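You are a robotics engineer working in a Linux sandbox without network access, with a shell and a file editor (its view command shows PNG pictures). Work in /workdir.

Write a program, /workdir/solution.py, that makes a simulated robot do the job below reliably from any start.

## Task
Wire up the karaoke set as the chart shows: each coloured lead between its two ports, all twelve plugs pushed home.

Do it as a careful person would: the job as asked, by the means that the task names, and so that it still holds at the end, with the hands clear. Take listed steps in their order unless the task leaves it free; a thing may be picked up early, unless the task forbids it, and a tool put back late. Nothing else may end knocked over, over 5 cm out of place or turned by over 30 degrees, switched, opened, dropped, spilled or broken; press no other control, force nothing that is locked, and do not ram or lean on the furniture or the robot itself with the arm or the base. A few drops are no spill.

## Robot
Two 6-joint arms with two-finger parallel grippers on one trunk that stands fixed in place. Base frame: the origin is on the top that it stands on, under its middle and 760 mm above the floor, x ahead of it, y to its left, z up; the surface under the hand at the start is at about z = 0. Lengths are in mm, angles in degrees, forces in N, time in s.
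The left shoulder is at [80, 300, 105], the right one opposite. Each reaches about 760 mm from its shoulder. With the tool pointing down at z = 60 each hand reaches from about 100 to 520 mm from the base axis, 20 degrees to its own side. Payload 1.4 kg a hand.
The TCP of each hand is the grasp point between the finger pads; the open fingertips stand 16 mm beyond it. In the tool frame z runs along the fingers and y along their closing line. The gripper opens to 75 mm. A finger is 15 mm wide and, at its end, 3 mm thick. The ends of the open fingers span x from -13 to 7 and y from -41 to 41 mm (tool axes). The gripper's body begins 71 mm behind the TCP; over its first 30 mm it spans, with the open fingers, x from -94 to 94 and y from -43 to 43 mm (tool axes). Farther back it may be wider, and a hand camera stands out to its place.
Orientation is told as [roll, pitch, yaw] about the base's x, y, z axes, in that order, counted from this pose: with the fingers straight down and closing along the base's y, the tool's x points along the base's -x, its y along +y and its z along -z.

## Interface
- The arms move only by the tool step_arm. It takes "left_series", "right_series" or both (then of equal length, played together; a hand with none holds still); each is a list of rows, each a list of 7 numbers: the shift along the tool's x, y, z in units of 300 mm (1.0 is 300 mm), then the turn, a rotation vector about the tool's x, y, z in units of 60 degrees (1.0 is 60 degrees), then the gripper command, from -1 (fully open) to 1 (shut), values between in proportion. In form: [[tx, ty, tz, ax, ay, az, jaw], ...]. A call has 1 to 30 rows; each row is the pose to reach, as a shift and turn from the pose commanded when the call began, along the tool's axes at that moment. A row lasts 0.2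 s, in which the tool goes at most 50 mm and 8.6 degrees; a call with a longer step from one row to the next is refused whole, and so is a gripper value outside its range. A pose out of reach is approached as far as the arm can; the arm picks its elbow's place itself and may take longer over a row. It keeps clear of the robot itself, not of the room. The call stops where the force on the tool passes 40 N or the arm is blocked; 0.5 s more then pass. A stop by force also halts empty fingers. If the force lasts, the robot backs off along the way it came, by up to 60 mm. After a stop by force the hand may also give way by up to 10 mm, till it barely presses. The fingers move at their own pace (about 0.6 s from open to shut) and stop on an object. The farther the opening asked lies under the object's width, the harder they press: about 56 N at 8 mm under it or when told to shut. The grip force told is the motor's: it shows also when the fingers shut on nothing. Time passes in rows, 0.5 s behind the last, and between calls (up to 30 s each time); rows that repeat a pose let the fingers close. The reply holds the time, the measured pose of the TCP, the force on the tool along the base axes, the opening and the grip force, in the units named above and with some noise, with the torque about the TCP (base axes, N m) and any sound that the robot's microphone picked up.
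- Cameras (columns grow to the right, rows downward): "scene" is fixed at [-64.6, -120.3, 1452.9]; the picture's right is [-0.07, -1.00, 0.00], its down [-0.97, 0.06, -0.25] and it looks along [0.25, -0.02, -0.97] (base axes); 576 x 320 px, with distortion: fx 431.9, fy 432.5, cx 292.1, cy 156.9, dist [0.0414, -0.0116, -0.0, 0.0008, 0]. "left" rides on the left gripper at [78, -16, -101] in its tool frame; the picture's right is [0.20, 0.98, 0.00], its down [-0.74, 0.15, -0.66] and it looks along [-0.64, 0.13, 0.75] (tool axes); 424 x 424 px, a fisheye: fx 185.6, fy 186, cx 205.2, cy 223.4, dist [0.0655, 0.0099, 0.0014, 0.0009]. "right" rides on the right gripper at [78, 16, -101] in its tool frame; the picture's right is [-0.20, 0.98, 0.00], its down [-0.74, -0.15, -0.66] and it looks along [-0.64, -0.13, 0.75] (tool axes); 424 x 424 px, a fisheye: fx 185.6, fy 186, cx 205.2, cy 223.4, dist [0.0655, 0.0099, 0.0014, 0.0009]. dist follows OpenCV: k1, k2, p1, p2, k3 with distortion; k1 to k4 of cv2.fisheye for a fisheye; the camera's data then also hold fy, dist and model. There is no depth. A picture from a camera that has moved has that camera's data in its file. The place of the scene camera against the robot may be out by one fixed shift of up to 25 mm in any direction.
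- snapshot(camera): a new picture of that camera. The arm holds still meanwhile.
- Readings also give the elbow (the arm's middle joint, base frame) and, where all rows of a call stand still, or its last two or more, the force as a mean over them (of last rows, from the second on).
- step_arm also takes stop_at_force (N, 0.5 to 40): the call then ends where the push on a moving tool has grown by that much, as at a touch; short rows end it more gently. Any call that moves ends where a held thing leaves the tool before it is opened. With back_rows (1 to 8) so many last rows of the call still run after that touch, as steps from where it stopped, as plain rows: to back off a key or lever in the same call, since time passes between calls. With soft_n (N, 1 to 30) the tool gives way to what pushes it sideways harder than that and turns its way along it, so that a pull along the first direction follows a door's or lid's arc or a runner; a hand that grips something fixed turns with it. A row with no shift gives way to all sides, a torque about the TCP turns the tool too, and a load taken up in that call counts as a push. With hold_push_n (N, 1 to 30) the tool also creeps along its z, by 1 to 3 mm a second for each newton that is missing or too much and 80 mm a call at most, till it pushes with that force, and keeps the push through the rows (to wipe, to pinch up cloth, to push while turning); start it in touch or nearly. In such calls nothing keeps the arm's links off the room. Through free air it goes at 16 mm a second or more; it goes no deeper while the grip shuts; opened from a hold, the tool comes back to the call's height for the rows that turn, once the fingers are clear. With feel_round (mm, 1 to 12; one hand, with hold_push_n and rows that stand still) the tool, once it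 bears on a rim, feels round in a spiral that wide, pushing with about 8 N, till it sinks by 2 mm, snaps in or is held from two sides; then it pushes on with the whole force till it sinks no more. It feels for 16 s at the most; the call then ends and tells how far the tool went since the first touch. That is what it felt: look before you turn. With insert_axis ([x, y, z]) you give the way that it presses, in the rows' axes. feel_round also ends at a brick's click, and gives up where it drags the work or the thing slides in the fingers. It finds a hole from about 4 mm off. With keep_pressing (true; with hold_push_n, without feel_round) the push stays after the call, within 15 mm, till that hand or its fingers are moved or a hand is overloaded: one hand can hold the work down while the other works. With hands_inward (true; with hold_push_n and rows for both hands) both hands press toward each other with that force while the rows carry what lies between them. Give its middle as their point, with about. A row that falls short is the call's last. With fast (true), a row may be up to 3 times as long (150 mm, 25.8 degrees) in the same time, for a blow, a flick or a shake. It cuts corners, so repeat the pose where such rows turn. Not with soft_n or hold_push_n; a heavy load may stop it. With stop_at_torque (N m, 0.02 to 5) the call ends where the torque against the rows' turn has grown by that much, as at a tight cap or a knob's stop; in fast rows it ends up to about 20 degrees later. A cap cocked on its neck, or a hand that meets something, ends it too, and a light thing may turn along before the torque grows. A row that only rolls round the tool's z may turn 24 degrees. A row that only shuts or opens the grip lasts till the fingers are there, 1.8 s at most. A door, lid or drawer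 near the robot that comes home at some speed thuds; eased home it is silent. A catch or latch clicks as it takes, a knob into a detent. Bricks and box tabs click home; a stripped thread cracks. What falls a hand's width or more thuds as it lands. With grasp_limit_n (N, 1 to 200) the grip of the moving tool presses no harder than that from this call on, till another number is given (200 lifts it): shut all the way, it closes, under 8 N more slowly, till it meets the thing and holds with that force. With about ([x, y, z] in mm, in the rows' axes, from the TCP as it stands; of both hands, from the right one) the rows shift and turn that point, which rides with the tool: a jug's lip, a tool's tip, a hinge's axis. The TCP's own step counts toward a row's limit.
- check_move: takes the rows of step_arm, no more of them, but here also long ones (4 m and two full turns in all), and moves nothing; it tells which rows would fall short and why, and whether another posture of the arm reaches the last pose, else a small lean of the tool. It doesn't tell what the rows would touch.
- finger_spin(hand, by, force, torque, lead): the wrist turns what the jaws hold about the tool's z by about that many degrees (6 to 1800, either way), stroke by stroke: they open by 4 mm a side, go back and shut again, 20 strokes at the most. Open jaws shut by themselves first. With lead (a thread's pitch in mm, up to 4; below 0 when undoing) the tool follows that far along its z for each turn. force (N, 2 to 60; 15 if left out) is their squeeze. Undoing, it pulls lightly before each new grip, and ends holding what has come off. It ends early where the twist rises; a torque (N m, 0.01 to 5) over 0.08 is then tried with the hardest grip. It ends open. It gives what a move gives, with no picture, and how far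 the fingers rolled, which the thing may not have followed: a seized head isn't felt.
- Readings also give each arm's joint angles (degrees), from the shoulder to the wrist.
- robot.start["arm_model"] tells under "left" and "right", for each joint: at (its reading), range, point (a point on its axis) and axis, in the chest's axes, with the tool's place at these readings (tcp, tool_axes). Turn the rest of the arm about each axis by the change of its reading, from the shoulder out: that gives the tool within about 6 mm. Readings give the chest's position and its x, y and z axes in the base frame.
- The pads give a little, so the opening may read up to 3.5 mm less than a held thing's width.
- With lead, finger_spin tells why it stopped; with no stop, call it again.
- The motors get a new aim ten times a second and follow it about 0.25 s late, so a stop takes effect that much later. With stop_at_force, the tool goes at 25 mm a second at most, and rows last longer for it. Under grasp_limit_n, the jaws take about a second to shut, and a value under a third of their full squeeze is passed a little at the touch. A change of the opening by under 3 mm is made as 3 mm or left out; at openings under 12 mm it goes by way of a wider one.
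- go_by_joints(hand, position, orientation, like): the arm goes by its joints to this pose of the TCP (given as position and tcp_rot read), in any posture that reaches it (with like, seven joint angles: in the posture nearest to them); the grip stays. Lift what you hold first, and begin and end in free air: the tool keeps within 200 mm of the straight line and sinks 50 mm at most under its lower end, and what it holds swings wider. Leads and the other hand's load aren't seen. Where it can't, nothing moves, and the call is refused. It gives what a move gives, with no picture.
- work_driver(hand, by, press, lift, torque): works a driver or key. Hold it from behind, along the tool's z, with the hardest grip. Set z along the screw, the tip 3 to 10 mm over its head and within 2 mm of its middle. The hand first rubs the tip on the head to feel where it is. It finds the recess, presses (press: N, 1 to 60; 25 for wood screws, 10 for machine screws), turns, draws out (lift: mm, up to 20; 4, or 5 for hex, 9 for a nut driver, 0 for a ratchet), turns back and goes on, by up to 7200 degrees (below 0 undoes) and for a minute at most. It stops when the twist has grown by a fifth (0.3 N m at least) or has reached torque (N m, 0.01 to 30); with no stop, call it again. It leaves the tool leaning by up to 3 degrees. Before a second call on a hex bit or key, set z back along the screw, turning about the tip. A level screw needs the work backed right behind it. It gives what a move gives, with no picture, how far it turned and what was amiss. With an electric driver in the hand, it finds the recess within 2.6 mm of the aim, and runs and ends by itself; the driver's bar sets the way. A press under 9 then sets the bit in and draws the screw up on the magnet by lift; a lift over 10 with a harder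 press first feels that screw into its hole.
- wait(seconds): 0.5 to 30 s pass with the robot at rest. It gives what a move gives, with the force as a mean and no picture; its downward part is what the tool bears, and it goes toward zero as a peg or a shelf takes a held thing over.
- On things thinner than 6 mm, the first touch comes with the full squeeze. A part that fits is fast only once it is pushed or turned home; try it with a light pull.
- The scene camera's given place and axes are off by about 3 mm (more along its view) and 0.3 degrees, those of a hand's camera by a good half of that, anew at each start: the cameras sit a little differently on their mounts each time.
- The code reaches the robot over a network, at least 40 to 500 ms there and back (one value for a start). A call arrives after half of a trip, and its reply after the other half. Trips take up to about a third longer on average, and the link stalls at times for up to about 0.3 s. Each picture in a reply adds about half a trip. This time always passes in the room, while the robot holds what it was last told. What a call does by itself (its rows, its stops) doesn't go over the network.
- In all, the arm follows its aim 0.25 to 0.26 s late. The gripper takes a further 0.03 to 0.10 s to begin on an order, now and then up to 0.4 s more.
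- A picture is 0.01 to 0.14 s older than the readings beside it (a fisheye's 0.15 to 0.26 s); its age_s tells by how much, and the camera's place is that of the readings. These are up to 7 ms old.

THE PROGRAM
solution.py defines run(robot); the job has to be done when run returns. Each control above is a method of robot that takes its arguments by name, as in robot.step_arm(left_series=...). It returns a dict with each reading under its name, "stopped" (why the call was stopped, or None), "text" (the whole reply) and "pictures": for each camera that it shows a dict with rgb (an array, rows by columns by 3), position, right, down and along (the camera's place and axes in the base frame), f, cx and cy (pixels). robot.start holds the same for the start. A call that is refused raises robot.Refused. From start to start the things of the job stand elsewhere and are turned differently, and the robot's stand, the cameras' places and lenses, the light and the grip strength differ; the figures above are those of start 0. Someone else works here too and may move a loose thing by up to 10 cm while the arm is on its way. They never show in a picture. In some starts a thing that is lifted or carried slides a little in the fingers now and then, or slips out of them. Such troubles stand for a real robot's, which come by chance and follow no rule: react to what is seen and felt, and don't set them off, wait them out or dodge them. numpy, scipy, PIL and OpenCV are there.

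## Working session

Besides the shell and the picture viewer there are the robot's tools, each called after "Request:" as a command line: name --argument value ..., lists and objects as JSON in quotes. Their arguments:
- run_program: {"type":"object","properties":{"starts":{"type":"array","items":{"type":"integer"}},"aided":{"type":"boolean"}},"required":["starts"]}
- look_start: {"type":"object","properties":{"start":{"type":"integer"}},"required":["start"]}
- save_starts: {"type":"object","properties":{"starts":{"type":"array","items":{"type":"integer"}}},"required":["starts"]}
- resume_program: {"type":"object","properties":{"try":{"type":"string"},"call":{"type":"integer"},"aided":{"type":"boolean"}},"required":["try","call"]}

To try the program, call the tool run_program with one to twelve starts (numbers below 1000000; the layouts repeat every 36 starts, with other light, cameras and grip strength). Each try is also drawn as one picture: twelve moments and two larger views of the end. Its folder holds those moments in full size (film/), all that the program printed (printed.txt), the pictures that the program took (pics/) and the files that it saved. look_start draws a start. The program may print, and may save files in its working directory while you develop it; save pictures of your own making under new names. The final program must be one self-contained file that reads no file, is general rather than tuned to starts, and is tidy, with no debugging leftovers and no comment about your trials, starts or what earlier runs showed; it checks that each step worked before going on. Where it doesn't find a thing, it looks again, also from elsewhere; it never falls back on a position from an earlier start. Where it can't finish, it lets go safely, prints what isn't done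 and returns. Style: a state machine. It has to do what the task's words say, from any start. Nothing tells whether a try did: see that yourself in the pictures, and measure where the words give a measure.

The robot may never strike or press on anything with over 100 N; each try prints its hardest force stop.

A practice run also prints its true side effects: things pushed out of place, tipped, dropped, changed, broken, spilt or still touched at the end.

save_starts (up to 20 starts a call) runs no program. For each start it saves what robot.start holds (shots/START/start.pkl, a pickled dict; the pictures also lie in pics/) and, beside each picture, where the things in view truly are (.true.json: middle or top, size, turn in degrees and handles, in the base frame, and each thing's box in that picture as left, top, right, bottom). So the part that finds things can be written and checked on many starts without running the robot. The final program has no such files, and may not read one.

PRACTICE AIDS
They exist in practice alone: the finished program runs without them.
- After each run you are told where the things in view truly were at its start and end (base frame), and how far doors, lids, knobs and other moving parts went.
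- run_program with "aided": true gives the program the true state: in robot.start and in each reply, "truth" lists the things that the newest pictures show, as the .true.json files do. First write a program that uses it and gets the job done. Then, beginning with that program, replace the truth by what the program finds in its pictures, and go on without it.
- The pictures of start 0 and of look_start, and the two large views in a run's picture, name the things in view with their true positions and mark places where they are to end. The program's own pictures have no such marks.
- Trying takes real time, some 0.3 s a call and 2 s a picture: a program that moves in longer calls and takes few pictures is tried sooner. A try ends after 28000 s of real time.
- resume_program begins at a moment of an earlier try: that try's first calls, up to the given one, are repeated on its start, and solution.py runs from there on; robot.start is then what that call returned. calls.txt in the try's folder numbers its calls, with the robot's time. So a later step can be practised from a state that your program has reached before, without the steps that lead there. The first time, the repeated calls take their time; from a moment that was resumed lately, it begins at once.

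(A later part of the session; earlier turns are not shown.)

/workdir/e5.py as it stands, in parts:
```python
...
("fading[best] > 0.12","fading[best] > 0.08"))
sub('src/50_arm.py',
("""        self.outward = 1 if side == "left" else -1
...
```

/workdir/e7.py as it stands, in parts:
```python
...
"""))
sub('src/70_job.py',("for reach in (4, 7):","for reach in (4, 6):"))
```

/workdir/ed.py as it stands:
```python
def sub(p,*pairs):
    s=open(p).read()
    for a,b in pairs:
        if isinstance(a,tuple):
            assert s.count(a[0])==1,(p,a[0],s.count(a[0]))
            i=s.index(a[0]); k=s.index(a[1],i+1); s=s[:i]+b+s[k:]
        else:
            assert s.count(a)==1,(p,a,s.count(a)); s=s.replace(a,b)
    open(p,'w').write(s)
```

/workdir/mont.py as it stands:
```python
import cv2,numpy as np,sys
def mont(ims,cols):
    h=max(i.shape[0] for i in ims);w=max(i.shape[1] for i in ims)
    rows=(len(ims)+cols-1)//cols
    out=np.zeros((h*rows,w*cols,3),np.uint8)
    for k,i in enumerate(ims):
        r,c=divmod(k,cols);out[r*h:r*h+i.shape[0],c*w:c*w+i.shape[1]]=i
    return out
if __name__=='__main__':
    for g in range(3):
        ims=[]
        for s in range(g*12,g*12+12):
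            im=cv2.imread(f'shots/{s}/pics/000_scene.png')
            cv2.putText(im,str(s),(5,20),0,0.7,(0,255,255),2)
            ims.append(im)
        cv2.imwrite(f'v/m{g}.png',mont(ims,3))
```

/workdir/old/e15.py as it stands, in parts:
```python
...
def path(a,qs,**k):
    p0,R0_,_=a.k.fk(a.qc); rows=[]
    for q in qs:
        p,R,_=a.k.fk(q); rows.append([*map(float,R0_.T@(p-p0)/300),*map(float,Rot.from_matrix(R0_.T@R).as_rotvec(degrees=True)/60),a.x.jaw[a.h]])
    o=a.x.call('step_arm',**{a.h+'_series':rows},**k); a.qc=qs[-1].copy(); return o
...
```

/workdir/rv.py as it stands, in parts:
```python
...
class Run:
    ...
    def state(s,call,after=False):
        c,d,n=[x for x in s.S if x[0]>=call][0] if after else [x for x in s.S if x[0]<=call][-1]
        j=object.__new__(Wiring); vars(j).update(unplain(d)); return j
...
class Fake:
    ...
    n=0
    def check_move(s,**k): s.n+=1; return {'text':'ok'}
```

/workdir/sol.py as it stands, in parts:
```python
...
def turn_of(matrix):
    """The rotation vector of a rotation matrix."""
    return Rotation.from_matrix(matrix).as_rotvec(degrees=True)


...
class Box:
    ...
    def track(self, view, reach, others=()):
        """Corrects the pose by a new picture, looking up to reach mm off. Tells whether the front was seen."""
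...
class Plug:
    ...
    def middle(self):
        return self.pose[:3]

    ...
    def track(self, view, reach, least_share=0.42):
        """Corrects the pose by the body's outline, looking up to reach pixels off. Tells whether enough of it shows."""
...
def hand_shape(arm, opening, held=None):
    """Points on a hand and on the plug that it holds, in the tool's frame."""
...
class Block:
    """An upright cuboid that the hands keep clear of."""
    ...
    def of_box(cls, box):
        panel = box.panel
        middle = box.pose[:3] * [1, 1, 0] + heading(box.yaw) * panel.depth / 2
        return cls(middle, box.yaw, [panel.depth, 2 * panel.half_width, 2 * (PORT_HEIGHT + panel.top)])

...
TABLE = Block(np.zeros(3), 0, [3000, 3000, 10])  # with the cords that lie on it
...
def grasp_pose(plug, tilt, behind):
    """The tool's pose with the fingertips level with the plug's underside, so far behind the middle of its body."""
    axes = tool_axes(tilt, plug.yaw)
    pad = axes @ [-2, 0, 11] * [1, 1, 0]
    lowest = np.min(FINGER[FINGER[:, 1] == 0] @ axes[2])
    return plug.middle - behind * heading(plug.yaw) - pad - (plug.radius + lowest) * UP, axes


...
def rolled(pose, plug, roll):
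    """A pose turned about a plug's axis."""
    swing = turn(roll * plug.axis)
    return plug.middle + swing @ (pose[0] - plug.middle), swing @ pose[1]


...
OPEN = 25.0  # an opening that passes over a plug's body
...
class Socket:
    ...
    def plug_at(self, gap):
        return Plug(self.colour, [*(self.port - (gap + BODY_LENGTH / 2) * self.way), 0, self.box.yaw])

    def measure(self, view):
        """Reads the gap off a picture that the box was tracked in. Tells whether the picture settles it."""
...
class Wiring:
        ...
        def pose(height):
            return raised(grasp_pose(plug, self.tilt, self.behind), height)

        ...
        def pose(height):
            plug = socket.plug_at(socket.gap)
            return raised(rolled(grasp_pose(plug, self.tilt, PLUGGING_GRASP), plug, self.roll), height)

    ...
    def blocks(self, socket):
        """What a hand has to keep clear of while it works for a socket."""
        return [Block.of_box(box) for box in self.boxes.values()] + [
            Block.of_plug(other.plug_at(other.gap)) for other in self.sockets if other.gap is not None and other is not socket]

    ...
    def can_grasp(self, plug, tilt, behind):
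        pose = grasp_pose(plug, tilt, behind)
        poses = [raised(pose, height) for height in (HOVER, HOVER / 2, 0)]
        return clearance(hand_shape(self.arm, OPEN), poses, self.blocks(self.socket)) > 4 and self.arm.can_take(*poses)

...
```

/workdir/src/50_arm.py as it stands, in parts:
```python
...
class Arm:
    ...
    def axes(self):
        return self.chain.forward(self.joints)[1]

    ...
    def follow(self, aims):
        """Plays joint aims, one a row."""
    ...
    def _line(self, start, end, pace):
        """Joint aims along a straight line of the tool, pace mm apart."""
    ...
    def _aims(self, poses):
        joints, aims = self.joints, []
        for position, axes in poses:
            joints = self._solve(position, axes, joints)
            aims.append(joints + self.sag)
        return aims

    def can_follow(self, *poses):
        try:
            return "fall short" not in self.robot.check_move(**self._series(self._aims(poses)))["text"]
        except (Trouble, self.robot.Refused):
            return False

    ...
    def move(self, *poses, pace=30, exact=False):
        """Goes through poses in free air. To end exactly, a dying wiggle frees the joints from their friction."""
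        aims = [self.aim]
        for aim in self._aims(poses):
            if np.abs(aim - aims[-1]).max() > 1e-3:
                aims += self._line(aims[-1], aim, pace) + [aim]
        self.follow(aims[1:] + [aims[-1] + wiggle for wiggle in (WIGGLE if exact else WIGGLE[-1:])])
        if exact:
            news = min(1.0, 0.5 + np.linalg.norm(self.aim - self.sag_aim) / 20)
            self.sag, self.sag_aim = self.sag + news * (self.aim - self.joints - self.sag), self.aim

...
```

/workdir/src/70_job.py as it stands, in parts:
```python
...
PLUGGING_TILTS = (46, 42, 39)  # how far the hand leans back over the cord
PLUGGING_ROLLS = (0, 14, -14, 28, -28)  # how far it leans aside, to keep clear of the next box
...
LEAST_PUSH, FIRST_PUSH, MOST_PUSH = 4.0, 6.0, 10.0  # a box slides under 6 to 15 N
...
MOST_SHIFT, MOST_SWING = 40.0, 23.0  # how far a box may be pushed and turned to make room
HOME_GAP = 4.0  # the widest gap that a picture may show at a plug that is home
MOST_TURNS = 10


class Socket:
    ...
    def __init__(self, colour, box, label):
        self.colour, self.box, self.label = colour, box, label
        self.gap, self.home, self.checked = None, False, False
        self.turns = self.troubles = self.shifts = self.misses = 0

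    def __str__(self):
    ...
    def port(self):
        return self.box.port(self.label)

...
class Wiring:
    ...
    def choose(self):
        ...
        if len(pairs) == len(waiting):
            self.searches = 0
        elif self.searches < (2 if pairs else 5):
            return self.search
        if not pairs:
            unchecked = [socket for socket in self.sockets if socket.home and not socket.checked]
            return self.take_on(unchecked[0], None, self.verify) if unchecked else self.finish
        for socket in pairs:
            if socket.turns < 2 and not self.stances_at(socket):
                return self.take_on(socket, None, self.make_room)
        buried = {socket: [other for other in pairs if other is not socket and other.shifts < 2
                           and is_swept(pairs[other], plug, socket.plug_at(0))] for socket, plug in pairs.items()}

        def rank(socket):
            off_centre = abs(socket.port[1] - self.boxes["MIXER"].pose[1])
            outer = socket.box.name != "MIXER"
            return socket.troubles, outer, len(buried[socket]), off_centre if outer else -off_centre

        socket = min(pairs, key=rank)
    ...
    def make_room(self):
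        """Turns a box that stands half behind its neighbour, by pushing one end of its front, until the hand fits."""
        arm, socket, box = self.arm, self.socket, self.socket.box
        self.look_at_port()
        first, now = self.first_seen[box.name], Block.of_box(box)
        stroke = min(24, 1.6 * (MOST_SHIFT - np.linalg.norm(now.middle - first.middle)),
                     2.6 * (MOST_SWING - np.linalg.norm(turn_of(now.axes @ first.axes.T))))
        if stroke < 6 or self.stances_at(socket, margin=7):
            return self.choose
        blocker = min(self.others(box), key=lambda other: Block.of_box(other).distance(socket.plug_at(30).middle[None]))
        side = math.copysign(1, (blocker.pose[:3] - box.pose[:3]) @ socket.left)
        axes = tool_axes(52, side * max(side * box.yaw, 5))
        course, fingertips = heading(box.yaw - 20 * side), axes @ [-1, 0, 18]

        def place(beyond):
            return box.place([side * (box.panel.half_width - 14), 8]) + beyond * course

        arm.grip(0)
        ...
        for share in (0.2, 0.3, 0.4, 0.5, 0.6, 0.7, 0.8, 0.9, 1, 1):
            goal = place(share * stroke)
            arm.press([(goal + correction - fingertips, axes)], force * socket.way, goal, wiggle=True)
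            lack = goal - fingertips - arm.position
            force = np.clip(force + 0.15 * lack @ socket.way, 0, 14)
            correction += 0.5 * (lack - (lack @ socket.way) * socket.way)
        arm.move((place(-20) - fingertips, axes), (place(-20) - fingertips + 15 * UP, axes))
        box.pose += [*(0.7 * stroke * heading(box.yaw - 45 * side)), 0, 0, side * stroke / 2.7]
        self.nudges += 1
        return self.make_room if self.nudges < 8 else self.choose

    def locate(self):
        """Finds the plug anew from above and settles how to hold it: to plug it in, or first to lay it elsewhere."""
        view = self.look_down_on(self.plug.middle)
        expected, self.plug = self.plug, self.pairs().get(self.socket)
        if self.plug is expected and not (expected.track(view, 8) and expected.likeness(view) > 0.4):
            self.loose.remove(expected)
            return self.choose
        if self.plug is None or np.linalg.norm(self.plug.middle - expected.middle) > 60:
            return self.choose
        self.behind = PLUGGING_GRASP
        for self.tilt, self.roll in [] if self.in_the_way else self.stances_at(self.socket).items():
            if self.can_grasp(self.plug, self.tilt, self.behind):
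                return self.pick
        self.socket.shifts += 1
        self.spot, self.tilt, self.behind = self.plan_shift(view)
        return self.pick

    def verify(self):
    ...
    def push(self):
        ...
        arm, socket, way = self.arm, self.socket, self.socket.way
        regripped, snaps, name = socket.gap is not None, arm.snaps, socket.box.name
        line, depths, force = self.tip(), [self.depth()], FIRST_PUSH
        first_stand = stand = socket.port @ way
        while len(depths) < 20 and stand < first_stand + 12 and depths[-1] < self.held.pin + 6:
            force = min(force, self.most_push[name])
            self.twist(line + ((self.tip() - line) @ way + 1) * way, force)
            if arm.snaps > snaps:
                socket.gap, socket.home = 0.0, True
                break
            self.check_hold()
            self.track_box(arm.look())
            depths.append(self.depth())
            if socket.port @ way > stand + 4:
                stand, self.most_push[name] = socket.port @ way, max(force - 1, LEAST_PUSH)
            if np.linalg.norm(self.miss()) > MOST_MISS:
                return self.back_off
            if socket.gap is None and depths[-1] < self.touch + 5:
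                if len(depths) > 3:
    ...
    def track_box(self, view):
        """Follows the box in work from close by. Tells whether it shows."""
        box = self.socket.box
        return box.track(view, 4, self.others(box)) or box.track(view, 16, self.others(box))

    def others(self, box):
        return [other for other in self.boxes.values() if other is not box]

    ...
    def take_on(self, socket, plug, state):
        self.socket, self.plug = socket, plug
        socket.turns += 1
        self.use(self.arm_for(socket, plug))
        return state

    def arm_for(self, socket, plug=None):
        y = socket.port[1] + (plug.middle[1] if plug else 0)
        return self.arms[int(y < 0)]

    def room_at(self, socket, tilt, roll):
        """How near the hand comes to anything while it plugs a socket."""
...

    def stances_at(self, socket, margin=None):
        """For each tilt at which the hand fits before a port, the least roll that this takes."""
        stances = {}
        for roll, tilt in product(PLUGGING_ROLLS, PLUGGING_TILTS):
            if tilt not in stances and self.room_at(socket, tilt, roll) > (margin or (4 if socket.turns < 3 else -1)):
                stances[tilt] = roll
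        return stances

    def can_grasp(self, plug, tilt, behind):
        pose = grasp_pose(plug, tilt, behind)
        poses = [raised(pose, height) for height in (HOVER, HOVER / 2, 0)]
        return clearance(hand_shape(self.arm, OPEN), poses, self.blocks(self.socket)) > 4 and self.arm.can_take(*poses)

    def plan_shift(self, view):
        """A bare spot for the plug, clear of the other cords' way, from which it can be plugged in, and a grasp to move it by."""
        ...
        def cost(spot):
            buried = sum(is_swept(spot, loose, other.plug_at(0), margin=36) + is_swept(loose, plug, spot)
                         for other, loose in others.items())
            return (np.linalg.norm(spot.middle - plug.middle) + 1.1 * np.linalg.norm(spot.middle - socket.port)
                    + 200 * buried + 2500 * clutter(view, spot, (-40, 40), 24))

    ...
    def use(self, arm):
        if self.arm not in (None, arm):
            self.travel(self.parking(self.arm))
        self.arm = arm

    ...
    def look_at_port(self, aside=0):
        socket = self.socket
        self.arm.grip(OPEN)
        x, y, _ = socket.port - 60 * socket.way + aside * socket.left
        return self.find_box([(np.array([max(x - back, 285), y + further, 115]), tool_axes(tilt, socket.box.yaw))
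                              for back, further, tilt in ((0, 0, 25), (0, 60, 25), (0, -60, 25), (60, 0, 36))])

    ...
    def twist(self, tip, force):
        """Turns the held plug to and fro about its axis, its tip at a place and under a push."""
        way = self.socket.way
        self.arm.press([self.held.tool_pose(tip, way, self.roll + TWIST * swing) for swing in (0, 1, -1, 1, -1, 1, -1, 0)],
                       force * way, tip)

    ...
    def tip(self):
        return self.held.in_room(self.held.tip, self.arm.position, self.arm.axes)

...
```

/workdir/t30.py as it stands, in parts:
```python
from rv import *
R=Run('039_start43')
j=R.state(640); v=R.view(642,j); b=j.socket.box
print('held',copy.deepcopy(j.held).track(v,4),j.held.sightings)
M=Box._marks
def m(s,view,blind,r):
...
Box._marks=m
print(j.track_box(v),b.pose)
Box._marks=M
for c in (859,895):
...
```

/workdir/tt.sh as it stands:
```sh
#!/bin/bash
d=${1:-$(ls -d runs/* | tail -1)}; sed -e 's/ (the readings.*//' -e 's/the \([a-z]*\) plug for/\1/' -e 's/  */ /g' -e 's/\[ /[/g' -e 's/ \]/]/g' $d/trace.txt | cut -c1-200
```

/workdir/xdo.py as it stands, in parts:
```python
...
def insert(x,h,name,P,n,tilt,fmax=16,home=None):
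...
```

```bash
cd /workdir && cat > e8.py <<'EOF'
from ed import sub
sub('src/50_arm.py',
("""    def can_follow(self, *poses):
        try:
""","""    def _path(self, poses, pace):
        aims = [self.aim]
        for aim in self._aims(poses):
            if np.abs(aim - aims[-1]).max() > 1e-3:
                aims += self._line(aims[-1], aim, pace) + [aim]
        return aims

    def can_follow(self, *poses):
        try:
            self._path(poses, 30)
"""),
("""        aims = [self.aim]
        for aim in self._aims(poses):
            if np.abs(aim - aims[-1]).max() > 1e-3:
                aims += self._line(aims[-1], aim, pace) + [aim]
        self.follow(aims[1:] + [aims[-1] + wiggle""","""        aims = self._path(poses, pace)
        self.follow(aims[1:] + [aims[-1] + wiggle"""))
sub('src/70_job.py',
("""        self.turns = self.troubles = self.shifts = self.misses = 0
""","""        self.turns = self.troubles = self.misses = 0
        self.spots = []  # where its plug has been laid on the way
"""),
("""            if socket.turns < 2 and not self.stances_at(socket):
                return self.take_on(socket, None, self.make_room)
""","""            if self.nudges < MOST_NUDGES and self.stroke_for(socket.box) and not self.stances_at(socket, [4]):
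                self.socket = socket
                self.use(self.arm_for(socket))
                return self.make_room
"""),
("other.shifts < 2","len(other.spots) < 2"),
(("        self.look_at_port()\n        first, now","        blocker ="),
"""        self.nudges += 1
        self.look_at_port()
        stroke = self.stroke_for(box)
        if not stroke or self.nudges > MOST_NUDGES or self.stances_at(socket, [7]):
            return self.choose
"""),
("""        self.nudges += 1
        return self.make_room if self.nudges < 8 else self.choose
""","""        return self.make_room
"""),
("""        self.socket.shifts += 1
        self.spot, self.tilt, self.behind = self.plan_shift(view)
""","""        self.spot, self.tilt, self.behind = self.plan_shift(view)
        self.socket.spots.append(self.spot.middle)
"""),
("MOST_TURNS = 10\n","MOST_TURNS, MOST_NUDGES = 10, 12\n"),
("""        y = socket.port[1] + (plug.middle[1] if plug else 0)
        return self.arms[int(y < 0)]
""","""        y = (socket.port - 300 * socket.way)[1] + (plug.middle[1] if plug else 0)
        return self.arms[int(y < 0)]

    def stroke_for(self, box):
        \"\"\"How far one end of a box may be pushed next, so that it stays near where it stood; 0 if not at all.\"\"\"
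        first, now = self.first_seen[box.name], Block.of_box(box)
        stroke = min(24, 1.6 * (MOST_SHIFT - np.linalg.norm(now.middle - first.middle)),
                     2.6 * (MOST_SWING - np.linalg.norm(turn_of(now.axes @ first.axes.T))))
        return stroke if stroke > 6 else 0
"""),
(("    def stances_at(self","    def can_grasp"),
'''    def stances_at(self, socket, margins=(4, 0, -4)):
        """For each tilt at which the hand fits before a port, the least roll that this takes, by the first margin that leaves any."""
        stances = {}
        for margin in margins:
            for roll, tilt in product(PLUGGING_ROLLS, PLUGGING_TILTS):
                if tilt not in stances and self.room_at(socket, tilt, roll) > margin:
                    stances[tilt] = roll
            if stances:
                break
        return stances

'''),
("""                         for other, loose in others.items())
""","""                         for other, loose in others.items())
            tried = sum(np.linalg.norm(spot.middle - before) < 40 for before in socket.spots)
"""),
("+ 200 * buried + 2500","+ 200 * buried + 120 * tried + 2500"),
("""                socket.gap, socket.home = 0.0, True
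                break
""","""                self.twist(self.tip() + way, min(force, FIRST_PUSH))
                socket.gap, socket.home = 0.0, True
                break
"""),
("""        return box.track(view, 4, self.others(box)) or box.track(view, 16, self.others(box))
""","""        if box.track(view, 4, self.others(box)):
            return True
        box.covariance = box.covariance + np.diag([3.0, 3, 3, 1, 1, 4]) ** 2
        return any(box.track(view, reach, self.others(box)) for reach in (4, 16))
"""))
EOF
python e8.py && ./build.sh dev.py && python chk.py && python t30.py 2>&1 | sed -n 1,8p; grep -n "shifts" src/70_job.py
```

```text
undefined set()
unused set()
attrs set()
unused defs {'__str__'}
held True 1
  r 4 7 0.9 [(0, 17), (0, 17), (-42, -25), (21, -25), (42, -25), (-54, -13), (54, -13)]
  r 2.5 7 0.93 [(0, 17), (0, 17), (-42, -25), (21, -25), (42, -25), (-54, -13), (54, -13)]
  r 4 7 0.9 [(0, 17), (0, 17), (-42, -25), (21, -25), (42, -25), (-54, -13), (54, -13)]
  r 2.5 7 0.93 [(0, 17), (0, 17), (-42, -25), (21, -25), (42, -25), (-54, -13), (54, -13)]
True [444.9 536.6  25.8  -0.    1.6  -3.8]
[384.4 -43.2   6.2  -2.2  34.8] [(46, 0, np.float64(-14.2)), (42, 0, np.float64(-16.2)), (39, 0, np.float64(-17.4)), (46, 14, np.float64(-2.7)), (42, 14, np.float64(-4.1)), (39, 14, np.float64(-4.9)), (46, -14, np.float64(-27.2)), (42, -14, np.float64(-26.3)), (39, -14, np.float64(-25.8)), (46, 28, np.float64(-7.4)), (42, 28, np.float64(-7.2)), (39, 28, np.float64(-8.7)), (46, -28, np.float64(-36.0)), (42, -28, np.float64(-38.7)), (39, -28, np.float64(-37.6))]
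[True, True, True]
```

Request:
run_program --starts '[79,58,37,39]'

```text
start 79: the program ran to its end; ended at 1721 s after 925 calls; force stops 0; side effects: none; picture: runs/040_start79/film.png
truly, at the start (base frame, mm): blue lead middle [199.0, 419.0, 3.0]; blue plug middle [259.0, 193.0, 8.0], turned -94.0 degrees; blue plug middle [323.0, 630.0, 8.0], turned -94.0 degrees; yellow lead middle [191.0, 411.0, 3.0]; yellow plug middle [292.0, 236.0, 8.0], turned -91.0 degrees; yellow plug middle [279.0, 583.0, 8.0], turned -92.0 degrees; green lead middle [276.0, 468.0, 3.0]; green plug middle [326.0, 322.0, 8.0], turned -99.0 degrees; green plug middle [370.0, 589.0, 8.0], turned -99.0 degrees; purple lead middle [201.0, -79.0, 4.0]; purple plug middle [301.0, 27.0, 6.0], turned -111.0 degrees; purple plug middle [227.0, -236.0, 6.0], turned -117.0 degrees; red lead middle [204.0, -102.0, 2.0]; red plug middle [282.0, 75.0, 6.0], turned -90.0 degrees; red plug middle [282.0, -280.0, 6.0], turned -90.0 degrees; orange lead middle [112.0, -124.0, 3.0]
truly, at the end (base frame, mm): blue lead middle [245.0, 417.0, 10.0]; blue plug middle [338.0, 253.0, 30.0], turned -90.0 degrees; blue plug middle [432.0, 536.0, 30.0], turned -91.0 degrees; yellow lead middle [259.0, 334.0, 15.0]; yellow plug middle [338.0, 213.0, 30.0], turned -90.0 degrees; yellow plug middle [432.0, 406.0, 30.0], turned -90.0 degrees; green lead middle [288.0, 273.0, 14.0]; green plug middle [338.0, 173.0, 30.0], turned -90.0 degrees; green plug middle [431.0, 346.0, 30.0], turned -91.0 degrees; purple lead middle [360.0, 34.0, 23.0]; purple plug middle [330.0, 132.0, 30.0], turned -89.0 degrees; purple plug middle [516.0, -7.0, 30.0], turned -55.0 degrees; red lead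 middle [352.0, -27.0, 11.0]; red plug middle [330.0, 93.0, 30.0], turned -90.0 degrees; red plug middle [551.0, -56.0, 30.0], turned -55.0 degrees; orange lead middle [242.0, -103.0, 10.0]

start 58: the program ran to its end; ended at 1564 s after 1046 calls; force stops 0; side effects: none; picture: runs/040_start58/film.png
truly, at the start (base frame, mm): blue lead middle [192.0, 110.0, 3.0]; blue plug middle [298.0, -108.0, 8.0], turned -88.0 degrees; blue plug middle [291.0, 332.0, 8.0], turned -89.0 degrees; yellow lead middle [168.0, 99.0, 4.0]; yellow plug middle [275.0, -63.0, 8.0], turned -81.0 degrees; yellow plug middle [240.0, 282.0, 8.0], turned -85.0 degrees; green lead middle [240.0, 115.0, 3.0]; green plug middle [292.0, -29.0, 8.0], turned -99.0 degrees; green plug middle [333.0, 238.0, 8.0], turned -99.0 degrees; purple lead middle [193.0, -399.0, 5.0]; purple plug middle [280.0, -263.0, 6.0], turned -86.0 degrees; purple plug middle [237.0, -527.0, 6.0], turned -84.0 degrees; red lead middle [193.0, -385.0, 2.0]; red plug middle [294.0, -221.0, 6.0], turned -98.0 degrees; red plug middle [246.0, -573.0, 6.0], turned -98.0 degrees; orange lead middle [147.0, -408.0, 3.0]
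truly, at the end (base frame, mm): blue lead middle [244.0, 99.0, 10.0]; blue plug middle [352.0, -50.0, 30.0], turned -90.0 degrees; blue plug middle [432.0, 236.0, 30.0], turned -91.0 degrees; yellow lead middle [252.0, 32.0, 11.0]; yellow plug middle [352.0, -90.0, 30.0], turned -90.0 degrees; yellow plug middle [407.0, 111.0, 30.0], turned -88.0 degrees; green lead middle [279.0, -31.0, 18.0]; green plug middle [352.0, -130.0, 30.0], turned -90.0 degrees; green plug middle [408.0, 51.0, 30.0], turned -89.0 degrees; purple lead middle [275.0, -275.0, 13.0]; purple plug middle [344.0, -169.0, 30.0], turned -91.0 degrees; purple plug middle [354.0, -308.0, 6.0], turned -20.0 degrees; red lead middle [340.0, -323.0, 12.0]; red plug middle [344.0, -209.0, 30.0], turned -90.0 degrees; red plug middle [543.0, -355.0, 30.0], turned -78.0 degrees; orange lead middle [261.0, -410.0, 9.0]
While at 'pick': the red plug for MUSIC R is no longer where it was
Not done: the purple plug for MUSIC L is not plugged in.

start 37: the program ran to its end; ended at 1594 s after 835 calls; force stops 0; side effects: none; picture: runs/040_start37/film.png
truly, at the start (base frame, mm): blue lead middle [197.0, 109.0, 3.0]; blue plug middle [289.0, -116.0, 8.0], turned -93.0 degrees; blue plug middle [312.0, 323.0, 8.0], turned -93.0 degrees; yellow lead middle [212.0, 96.0, 4.0]; yellow plug middle [296.0, -80.0, 8.0], turned -91.0 degrees; yellow plug middle [303.0, 275.0, 7.0], turned -89.0 degrees; green lead middle [211.0, 103.0, 4.0]; green plug middle [283.0, -34.0, 7.0], turned -91.0 degrees; green plug middle [287.0, 237.0, 8.0], turned -90.0 degrees; purple lead middle [215.0, -392.0, 2.0]; purple plug middle [303.0, -270.0, 6.0], turned -100.0 degrees; purple plug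 middle [257.0, -536.0, 6.0], turned -100.0 degrees; red lead middle [194.0, -400.0, 2.0]; red plug middle [278.0, -224.0, 6.0], turned -91.0 degrees; red plug middle [271.0, -579.0, 6.0], turned -91.0 degrees; orange lead middle [175.0, -412.0, 3.0]
truly, at the end (base frame, mm): blue lead middle [247.0, 90.0, 9.0]; blue plug middle [351.0, -45.0, 30.0], turned -90.0 degrees; blue plug middle [432.0, 236.0, 30.0], turned -90.0 degrees; yellow lead middle [279.0, -10.0, 14.0]; yellow plug middle [351.0, -85.0, 30.0], turned -90.0 degrees; yellow plug middle [399.0, 110.0, 30.0], turned -91.0 degrees; green lead middle [273.0, -28.0, 16.0]; green plug middle [351.0, -125.0, 30.0], turned -90.0 degrees; green plug middle [399.0, 50.0, 30.0], turned -91.0 degrees; purple lead middle [333.0, -259.0, 20.0]; purple plug middle [343.0, -165.0, 30.0], turned -90.0 degrees; purple plug middle [490.0, -310.0, 30.0], turned -77.0 degrees; red lead middle [332.0, -342.0, 12.0]; red plug middle [343.0, -204.0, 30.0], turned -90.0 degrees; red plug middle [503.0, -368.0, 30.0], turned -77.0 degrees; orange lead middle [250.0, -397.0, 10.0]
While at 'back_off': the green plug for MIXER MIC 2 did not find its hole
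While at 'verify': the green plug for MIXER MIC 2 is not in its port

start 39: the program ran to its end; ended at 1938 s after 1082 calls; force stops 0; side effects: none; picture: runs/040_start39/film.png
truly, at the start (base frame, mm): blue lead middle [159.0, 83.0, 3.0]; blue plug middle [299.0, -116.0, 8.0], turned -80.0 degrees; blue plug middle [223.0, 318.0, 8.0], turned -80.0 degrees; yellow lead middle [202.0, 103.0, 3.0]; yellow plug middle [290.0, -75.0, 8.0], turned -90.0 degrees; yellow plug middle [290.0, 280.0, 8.0], turned -90.0 degrees; green lead middle [175.0, 112.0, 4.0]; green plug middle [253.0, -20.0, 8.0], turned -88.0 degrees; green plug middle [248.0, 246.0, 8.0], turned -90.0 degrees; purple lead middle [181.0, -396.0, 5.0]; purple plug middle [262.0, -271.0, 6.0], turned -98.0 degrees; purple plug middle [232.0, -537.0, 6.0], turned -96.0 degrees; red lead middle [178.0, -411.0, 2.0]; red plug middle [258.0, -241.0, 6.0], turned -95.0 degrees; red plug middle [259.0, -595.0, 6.0], turned -96.0 degrees; orange lead middle [146.0, -413.0, 3.0]
truly, at the end (base frame, mm): blue lead middle [244.0, 92.0, 10.0]; blue plug middle [342.0, -63.0, 30.0], turned -86.0 degrees; blue plug middle [430.0, 238.0, 30.0], turned -92.0 degrees; yellow lead middle [248.0, 18.0, 11.0]; yellow plug middle [345.0, -103.0, 30.0], turned -86.0 degrees; yellow plug middle [400.0, 107.0, 30.0], turned -90.0 degrees; green lead middle [275.0, -45.0, 19.0]; green plug middle [348.0, -143.0, 30.0], turned -85.0 degrees; green plug middle [399.0, 47.0, 30.0], turned -91.0 degrees; purple lead middle [366.0, -289.0, 17.0]; purple plug middle [343.0, -183.0, 30.0], turned -87.0 degrees; purple plug middle [517.0, -326.0, 30.0], turned -67.0 degrees; red lead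 middle [345.0, -326.0, 12.0]; red plug middle [346.0, -223.0, 30.0], turned -87.0 degrees; red plug middle [540.0, -381.0, 30.0], turned -67.0 degrees; orange lead middle [264.0, -392.0, 15.0]
While at 'locate': no way to lay the orange plug for MIXER OUT R elsewhere
While at 'locate': no way to lay the orange plug for MIXER OUT R elsewhere
While at 'lay_down': no clear way for the right hand to [ 321. -410.   62.]
While laying a plug down: no clear way for the right hand to [ 321. -410.   62.]
```

```bash
cd /workdir; cat > ts.sh <<'EOF'
#!/bin/bash
./tt.sh $1 | grep -vE "gap|CARRY|ENTER|T[0-9]|None snap|seen .* miss|P[23]\.|hold|PUSH|VERIFY|press|LOCATE|LAY_DOWN|measure.* True [0-9.]* seen -?[01]\..* True" | awk '/^ [a-z][a-z]\(/{if(n++)next} {print}' | cut -c1-190
EOF
chmod +x ts.sh; ./ts.sh runs/040_start58
```

```text
 0 SURVEY None None
 34 LEFT(442,233,-0.1) MICS(418,80,1.6) MIXER(364,-151,0.4) MUSIC(518,-285,-10.1) RIGHT(478,-527,0.2) 
 bl(284,331,0) ye(235,281,5) gr(329,238,-7) gr(289,-30,-9) ye(271,-67,9) bl(295,-110,1) or(232,-184,2) re(298,-224,-7) pu(286,-265,7) pu(243,-530,6) re(254,-575,-7) or(265,-624,3)
 34 MAKE_ROOM red MUSIC R right
 54 LEFT(442,233,-0.1) MICS(418,80,1.6) MIXER(364,-151,0.4) MUSIC(533,-300,-0.3) RIGHT(478,-527,0.2) 
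 54 MAKE_ROOM red MUSIC R right
 58 note MUSIC True [533.3 -300. 29.6 -0.3] [539.2 -306.9 27.2 -0.3 -0.6 1.8]
 58 LEFT(442,233,-0.1) MICS(418,80,1.6) MIXER(364,-151,0.4) MUSIC(539,-307,1.8) RIGHT(478,-527,0.2) 
 58 MAKE_ROOM purple MUSIC L right
 78 LEFT(442,233,-0.1) MICS(418,80,1.6) MIXER(364,-151,0.4) MUSIC(552,-321,9.6) RIGHT(478,-527,0.2) 
 78 MAKE_ROOM purple MUSIC L right
 82 note MUSIC True [552.4 -321.1 29.9 9.6] [558.3 -321. 27.8 0.2 -0.7 13.2]
 82 LEFT(442,233,-0.1) MICS(418,80,1.6) MIXER(364,-151,0.4) MUSIC(558,-321,13.2) RIGHT(478,-527,0.2) 
 86 PICK red MIXER MUSIC R right tilt 46 0 8.0 [297.4 -222.1 4.6 -2.3 -7.1] spot None
 122 note MIXER True [367.8 -151.5 32.2 0.] [364.4 -151.6 28.3 -0.2 0.7 0.2]
 134 PICK purple MIXER MUSIC L right tilt 33 0 0 [284. -263.9 5.4 -1.1 -2.] spot [325. -299.9]
 152 PICK orange MIXER OUT R right tilt 46 0 8.0 [230.6 -183.7 6.8 -0.9 3.6] spot None
 163 note MIXER True [364.4 -151.6 28.3 0.2] [362.7 -149.2 32.3 0. 1.6 0.6]
 200 PICK purple MIXER MUSIC L right tilt 46 0 8.0 [321.4 -302.5 4.8 -2.3 -8.3] spot None
 238 measure MUSIC L True 0.0 seen -2.1 sharp 0.28 True [364.3 -151.1 -0.1]
 248 PICK blue MIXER OUT L right tilt 20 0 0 [291.5 -108.1 7.1 -0.1 1.9] spot [295. -132.1]
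 266 PICK yellow MIXER MIC 1 right tilt 46 0 8.0 [276.6 -68.6 6.7 -1. 17.7] spot None
 277 note MIXER True [364.3 -151.1 28.3 -0.1] [363.3 -145.4 30.7 0.6 2.1 0.3]
 318 PICK green MIXER MIC 2 right tilt 20 0 0 [285.2 -28.3 6.9 -0.4 -9.1] spot [310. 7.7]
 336 PICK blue MIXER OUT L right tilt 46 0 8.0 [294.1 -136.9 6.5 -1.7 -3.8] spot None
 378 PICK green MIXER MIC 2 right tilt 46 0 8.0 [307. 0.6 7.2 -0.1 3.1] spot None
 389 note MIXER True [364. -150.3 28.4 -0.2] [361.8 -145. 29.6 0.4 0.7 0.5]
 420 note MIXER True [365. -149.6 31.8 -0.2] [364.3 -149.9 28.2 0.2 -0.1 0.]
 430 PICK purple MUSIC L right tilt 20 0 0 [253.1 -472.3 5.6 -0.4 -43.] spot [385. -364.3]
 464 PICK purple MUSIC L right tilt 20 0 0 [382.1 -371.2 5.1 -2.1 36.3] spot [355. -335.2]
 490 PICK purple MUSIC L right tilt 33 0 0 [351.2 -340.7 4.1 -3.3 43.9] spot [325. -304.7]
 514 PICK purple MUSIC L right tilt 20 0 0 [319.2 -311.1 4.6 -1.3 57.5] spot [340. -383.1]
 540 PICK purple MUSIC L right tilt 20 0 0 [335.4 -383.1 4.6 -3.2 19.7] spot [310. -347.1]
 570 PICK purple MUSIC L right tilt 20 0 0 [305. -353.2 4.3 -2.2 37.8] spot [295. -401.2]
 607 PICK purple MUSIC L right tilt 20 0 0 [294.1 -401. 5.4 -0.7 8.] spot [310. -353.]
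 637 PICK purple MUSIC L right tilt 20 0 0 [305.9 -356.8 3.9 -4.1 33.] spot [355. -332.8]
 664 PICK purple MUSIC L right tilt 20 0 0 [350.7 -337.9 4.5 -3. 43.6] spot [385. -361.9]
 690 PICK purple MUSIC L right tilt 33 0 0 [383. -365.7 5.8 -0.1 35.4] spot [325. -305.7]
 713 PICK green MICS B left tilt 46 0 8.0 [300.4 142.1 7. -0.1 8.2] spot None
 724 note MICS True [418.3 79.9 30. 1.6] [410.5 77.7 29.7 1. 2.7 6.1]
 757 PICK red MUSIC R right tilt 46 0 8.0 [251.6 -574.1 5.2 -1.2 -18.9] spot None
 760 TROUBLE red MUSIC R is no longer where it was
 760 RECOVER red MUSIC R right
 776 PICK yellow MICS A left tilt 20 0 0 [234.5 275.5 6.5 -2.6 21.] spot [355. 179.5]
 794 PICK yellow MICS A left tilt 46 0 8.0 [350.1 182. 7.2 -0.9 -29.1] spot None
 805 note MICS True [418.4 80.4 29.1 1.2] [413.1 82. 30.8 -0.2 1.4 3.2]
 845 PICK blue LEFT IN left tilt 20 0 0 [284.2 329.7 7. -0.9 5.7] spot [370. 269.7]
 863 PICK blue LEFT IN left tilt 46 0 8.0 [365.7 268.1 7.2 -0.2 -17.2] spot None
 915 PICK red MUSIC R right tilt 20 0 0 [251.4 -573.8 5.3 -1.1 -18.5] spot [385. -465.8]
 933 PICK orange RIGHT IN right tilt 46 0 8.0 [263.3 -626.7 8.2 0.9 10.9] spot None
 975 note RIGHT True [480.7 -529.6 33.5 4.3] [477.4 -533.1 30.9 -0.7 -0.8 4.2]
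 979 PICK red MUSIC R right tilt 46 0 8.0 [383.8 -471. 4.9 -2.6 34.8] spot None
1015 note MUSIC True [561.5 -320.5 31.2 12.9] [558.5 -320.5 27.1 -0.3 -0.2 12.6]
1043 FINISH orange RIGHT IN right
1046 LEFT(442,234,-1.2) MICS(418,79,1.9) MIXER(365,-151,0.0) MUSIC(559,-320,12.6) RIGHT(477,-535,4.1) 
1046 real time 2650
```

View /workdir/runs/040_start58/film.png

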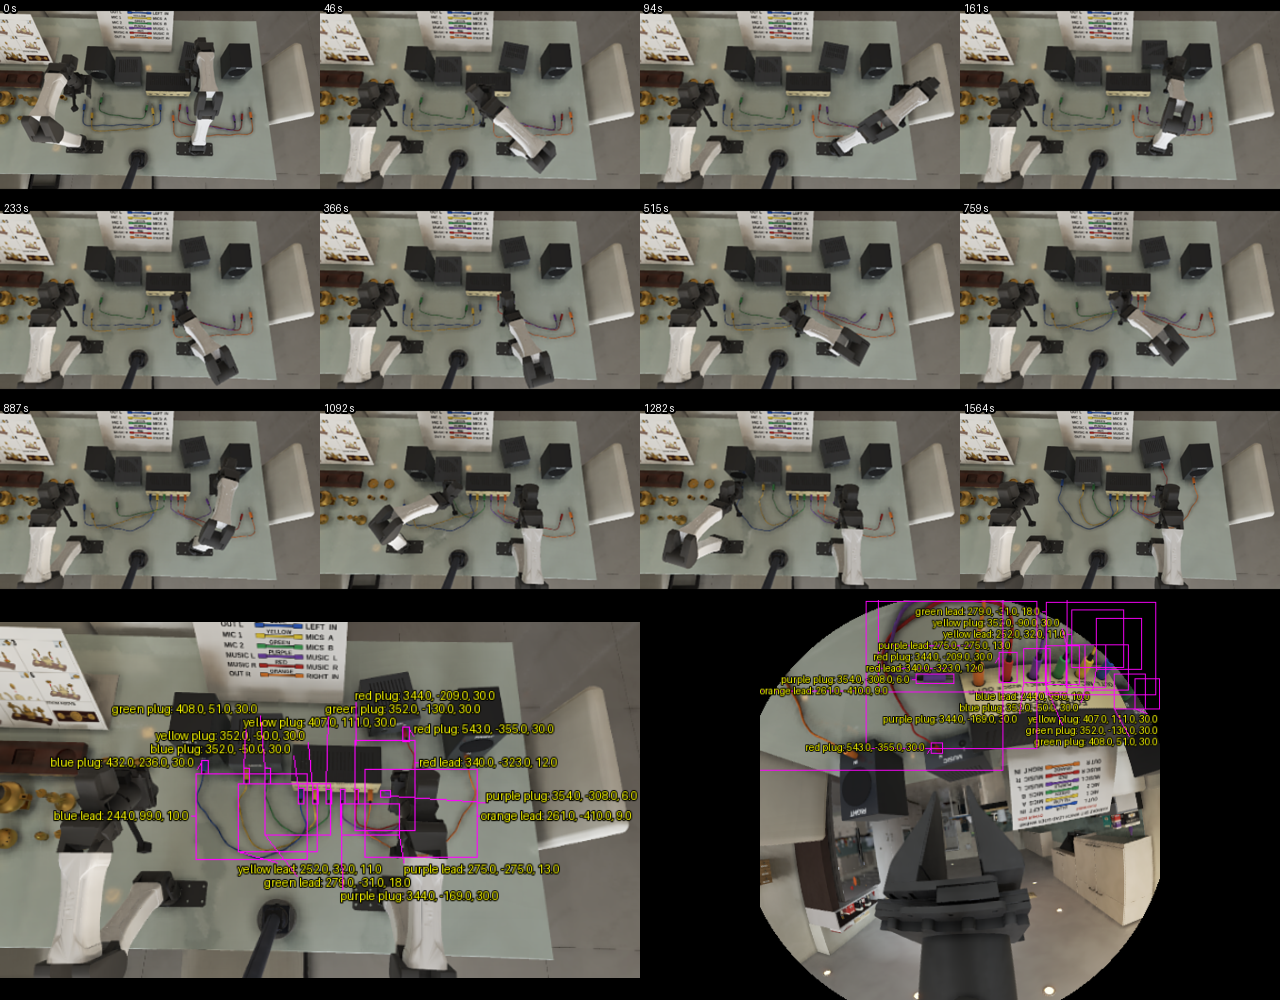

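```bash
cd /workdir && cat > t31.py <<'EOF'
from rv import *
import sys
R=Run(sys.argv[1])
for c in map(int,sys.argv[2:]):
    j=R.state(c); j.robot=Fake()
    for a in j.arms: a.robot=j.robot
    p=j.plug
    print(c,j.socket,p.pose,j.in_the_way,j.stances_at(j.socket),j.socket.box.pose)
    print('   ',[(t,r,round(float(j.room_at(j.socket,t,r)),1)) for r in (0,14,28) for t in PLUGGING_TILTS])
    print('   ',[j.can_grasp(p,t,8) for t in PLUGGING_TILTS])
EOF
python t31.py 040_start58 430 464 490 540 607; python - <<'EOF'
import sys; sys.path.insert(0,'/workdir')
from rv import *
R=Run('040_start58')
for i in range(420,470):
    n,k,o=R.L[i]
    if n=='check_move': print(i,o['text'][:200].replace('\n',' | '))
EOF
```

```text
430 the purple plug for MUSIC L [ 253.1 -472.3    5.6   -0.4  -43. ] False {} [ 558.3 -321.    27.8    0.2   -0.7   13.2]
    [(46, 0, -16.4), (42, 0, -16.7), (39, 0, -17.3), (46, 14, -5.9), (42, 14, -6.4), (39, 14, -6.5), (46, 28, -10.6), (42, 28, -8.5), (39, 28, -10.8)]
    [True, True, True]
464 the purple plug for MUSIC L [ 382.1 -371.2    5.1   -2.1   36.3] False {} [ 558.3 -321.    27.8    0.2   -0.7   13.2]
    [(46, 0, -16.4), (42, 0, -16.7), (39, 0, -17.3), (46, 14, -5.9), (42, 14, -6.4), (39, 14, -6.5), (46, 28, -10.6), (42, 28, -8.5), (39, 28, -10.8)]
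    [True, True, True]
490 the purple plug for MUSIC L [ 351.2 -340.7    4.1   -3.3   43.9] False {} [ 558.3 -321.    27.8    0.2   -0.7   13.2]
    [(46, 0, -16.4), (42, 0, -16.7), (39, 0, -17.3), (46, 14, -5.9), (42, 14, -6.4), (39, 14, -6.5), (46, 28, -10.6), (42, 28, -8.5), (39, 28, -10.8)]
    [True, True, True]
540 the purple plug for MUSIC L [ 335.4 -383.1    4.6   -3.2   19.7] False {} [ 558.3 -321.    27.8    0.2   -0.7   13.2]
    [(46, 0, -16.4), (42, 0, -16.7), (39, 0, -17.3), (46, 14, -5.9), (42, 14, -6.4), (39, 14, -6.5), (46, 28, -10.6), (42, 28, -8.5), (39, 28, -10.8)]
    [True, True, True]
607 the purple plug for MUSIC L [ 294.1 -401.     5.4   -0.7    8. ] False {} [ 558.3 -321.    27.8    0.2   -0.7   13.2]
    [(46, 0, -16.4), (42, 0, -16.7), (39, 0, -17.3), (46, 14, -5.9), (42, 14, -6.4), (39, 14, -6.5), (46, 28, -10.6), (42, 28, -8.5), (39, 28, -10.8)]
    [True, True, True]
421 every row is in reach
424 every row is in reach
425 every row is in reach
426 every row is in reach
427 every row is in reach
428 every row is in reach
429 every row is in reach
430 every row is in reach
431 every row is in reach
439 every row is in reach
445 every row is in reach
448 every row is in reach
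449 every row is in reach
450 every row is in reach
451 every row is in reach
452 every row is in reach
453 every row is in reach
454 every row is in reach
455 every row is in reach
456 every row is in reach
457 every row is in reach
458 every row is in reach
459 every row is in reach
460 every row is in reach
461 every row is in reach
462 every row is in reach
463 every row is in reach
464 every row is in reach
465 every row is in reach
```

```bash
cd /workdir && cat > t32.py <<'EOF'
from rv import *
R=Run('040_start58'); j=R.state(430); s=j.socket; arm=j.arm_for(s)
names=list(j.boxes)+['plug']*20
B=j.blocks(s); 
def worst(shape,pose):
    out=[]
    for n,b in list(zip(names,B))+[('T',TABLE)]:
        P=pose[0]+shape@pose[1].T; o=np.abs((P-b.middle)@b.axes)-b.half; d=np.linalg.norm(np.maximum(o,0),axis=1)+np.minimum(o.max(1),0)
        out.append((round(float(d.min()),1),n,shape[d.argmin()].round().tolist()))
    return sorted(out)[:2]
for tilt in (46,39,33):
  for roll in (0,7,14,21,28,35,42):
    print(tilt,roll,*[worst(hand_shape(arm,o),rolled(grasp_pose(s.plug_at(g),tilt,8),s.plug_at(g),roll)) for o,g in ((OPEN,28),(12,9))])
EOF
python t32.py | cut -c1-220
```

```text
46 0 [(-2.1, 'MIXER', [-12.0, 43.0, -56.0]), (16.9, 'T', [5.0, 12.0, 18.0])] [(-5.2, 'MIXER', [-12.0, 43.0, -56.0]), (16.9, 'T', [5.0, 6.0, 18.0])]
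46 7 [(5.0, 'MIXER', [-12.0, 43.0, -56.0]), (15.0, 'T', [5.0, -16.0, 18.0])] [(0.6, 'MIXER', [-12.0, 43.0, -56.0]), (15.8, 'T', [5.0, -9.0, 18.0])]
46 14 [(12.4, 'MIXER', [2.0, 43.0, -56.0]), (13.3, 'T', [5.0, -16.0, 18.0])] [(8.1, 'MIXER', [2.0, 43.0, -56.0]), (14.9, 'T', [5.0, -9.0, 18.0])]
46 21 [(11.7, 'T', [5.0, -16.0, 18.0]), (19.3, 'MIXER', [2.0, 43.0, -56.0])] [(14.0, 'T', [5.0, -9.0, 18.0]), (15.0, 'MIXER', [2.0, 43.0, -56.0])]
46 28 [(10.3, 'T', [5.0, -16.0, 18.0]), (22.1, 'MIXER', [4.0, 22.0, -7.0])] [(13.3, 'T', [5.0, -9.0, 18.0]), (22.2, 'MIXER', [2.0, 43.0, -56.0])]
46 35 [(9.1, 'T', [5.0, -16.0, 18.0]), (11.5, 'RIGHT', [-108.0, -35.0, -176.0])] [(11.7, 'RIGHT', [-94.0, -35.0, -189.0]), (12.8, 'T', [5.0, -9.0, 18.0])]
46 42 [(-7.1, 'RIGHT', [-122.0, -35.0, -176.0]), (8.0, 'T', [5.0, -16.0, 18.0])] [(-7.6, 'RIGHT', [-108.0, -35.0, -189.0]), (12.4, 'T', [5.0, -9.0, 18.0])]
39 0 [(-3.7, 'MIXER', [-12.0, 43.0, -56.0]), (16.9, 'T', [5.0, 12.0, 18.0])] [(-5.6, 'MIXER', [2.0, 43.0, -56.0]), (16.9, 'T', [5.0, 6.0, 18.0])]
39 7 [(4.0, 'MIXER', [-12.0, 43.0, -56.0]), (15.0, 'T', [5.0, -16.0, 18.0])] [(1.0, 'MIXER', [2.0, 43.0, -56.0]), (15.8, 'T', [5.0, -9.0, 18.0])]
39 14 [(12.5, 'MIXER', [2.0, 43.0, -56.0]), (13.3, 'T', [5.0, -16.0, 18.0])] [(8.2, 'MIXER', [2.0, 43.0, -56.0]), (14.9, 'T', [5.0, -9.0, 18.0])]
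39 21 [(11.7, 'T', [5.0, -16.0, 18.0]), (20.0, 'MIXER', [2.0, 43.0, -56.0])] [(14.0, 'T', [5.0, -9.0, 18.0]), (15.7, 'MIXER', [2.0, 43.0, -56.0])]
39 28 [(10.3, 'T', [5.0, -16.0, 18.0]), (23.2, 'MIXER', [4.0, 22.0, -7.0])] [(13.3, 'T', [5.0, -9.0, 18.0]), (23.6, 'MIXER', [2.0, 43.0, -56.0])]
39 35 [(9.1, 'T', [5.0, -16.0, 18.0]), (12.5, 'RIGHT', [-80.0, -35.0, -189.0])] [(12.3, 'RIGHT', [-66.0, -35.0, -202.0]), (12.8, 'T', [5.0, -9.0, 18.0])]
39 42 [(-9.1, 'RIGHT', [-94.0, -35.0, -189.0]), (8.0, 'T', [5.0, -16.0, 18.0])] [(-7.8, 'RIGHT', [-80.0, -35.0, -202.0]), (10.3, 'MUSIC', [-94.0, -43.0, -56.0])]
33 0 [(-2.5, 'MIXER', [2.0, 43.0, -56.0]), (16.9, 'T', [5.0, 12.0, 18.0])] [(-3.6, 'MIXER', [2.0, 43.0, -56.0]), (16.9, 'T', [5.0, 6.0, 18.0])]
33 7 [(4.6, 'MIXER', [2.0, 43.0, -56.0]), (15.0, 'T', [5.0, -16.0, 18.0])] [(0.3, 'MIXER', [2.0, 43.0, -56.0]), (15.8, 'T', [5.0, -9.0, 18.0])]
33 14 [(12.3, 'MIXER', [2.0, 43.0, -56.0]), (13.3, 'T', [5.0, -16.0, 18.0])] [(7.9, 'MIXER', [2.0, 43.0, -56.0]), (14.9, 'T', [5.0, -9.0, 18.0])]
33 21 [(11.7, 'T', [5.0, -16.0, 18.0]), (20.5, 'MIXER', [2.0, 43.0, -56.0])] [(14.0, 'T', [5.0, -9.0, 18.0]), (16.4, 'MIXER', [2.0, 43.0, -56.0])]
33 28 [(10.3, 'T', [5.0, -16.0, 18.0]), (23.7, 'MIXER', [4.0, 18.0, 5.0])] [(13.3, 'T', [5.0, -9.0, 18.0]), (19.6, 'MUSIC', [-42.0, -8.0, -26.0])]
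33 35 [(9.1, 'T', [5.0, -16.0, 18.0]), (12.7, 'RIGHT', [-66.0, -35.0, -202.0])] [(12.4, 'RIGHT', [-52.0, -35.0, -202.0]), (12.8, 'T', [5.0, -9.0, 18.0])]
33 42 [(-5.9, 'RIGHT', [-94.0, -35.0, -189.0]), (8.0, 'T', [5.0, -16.0, 18.0])] [(-7.8, 'RIGHT', [-66.0, -35.0, -202.0]), (3.9, 'MUSIC', [-80.0, -43.0, -56.0])]
```

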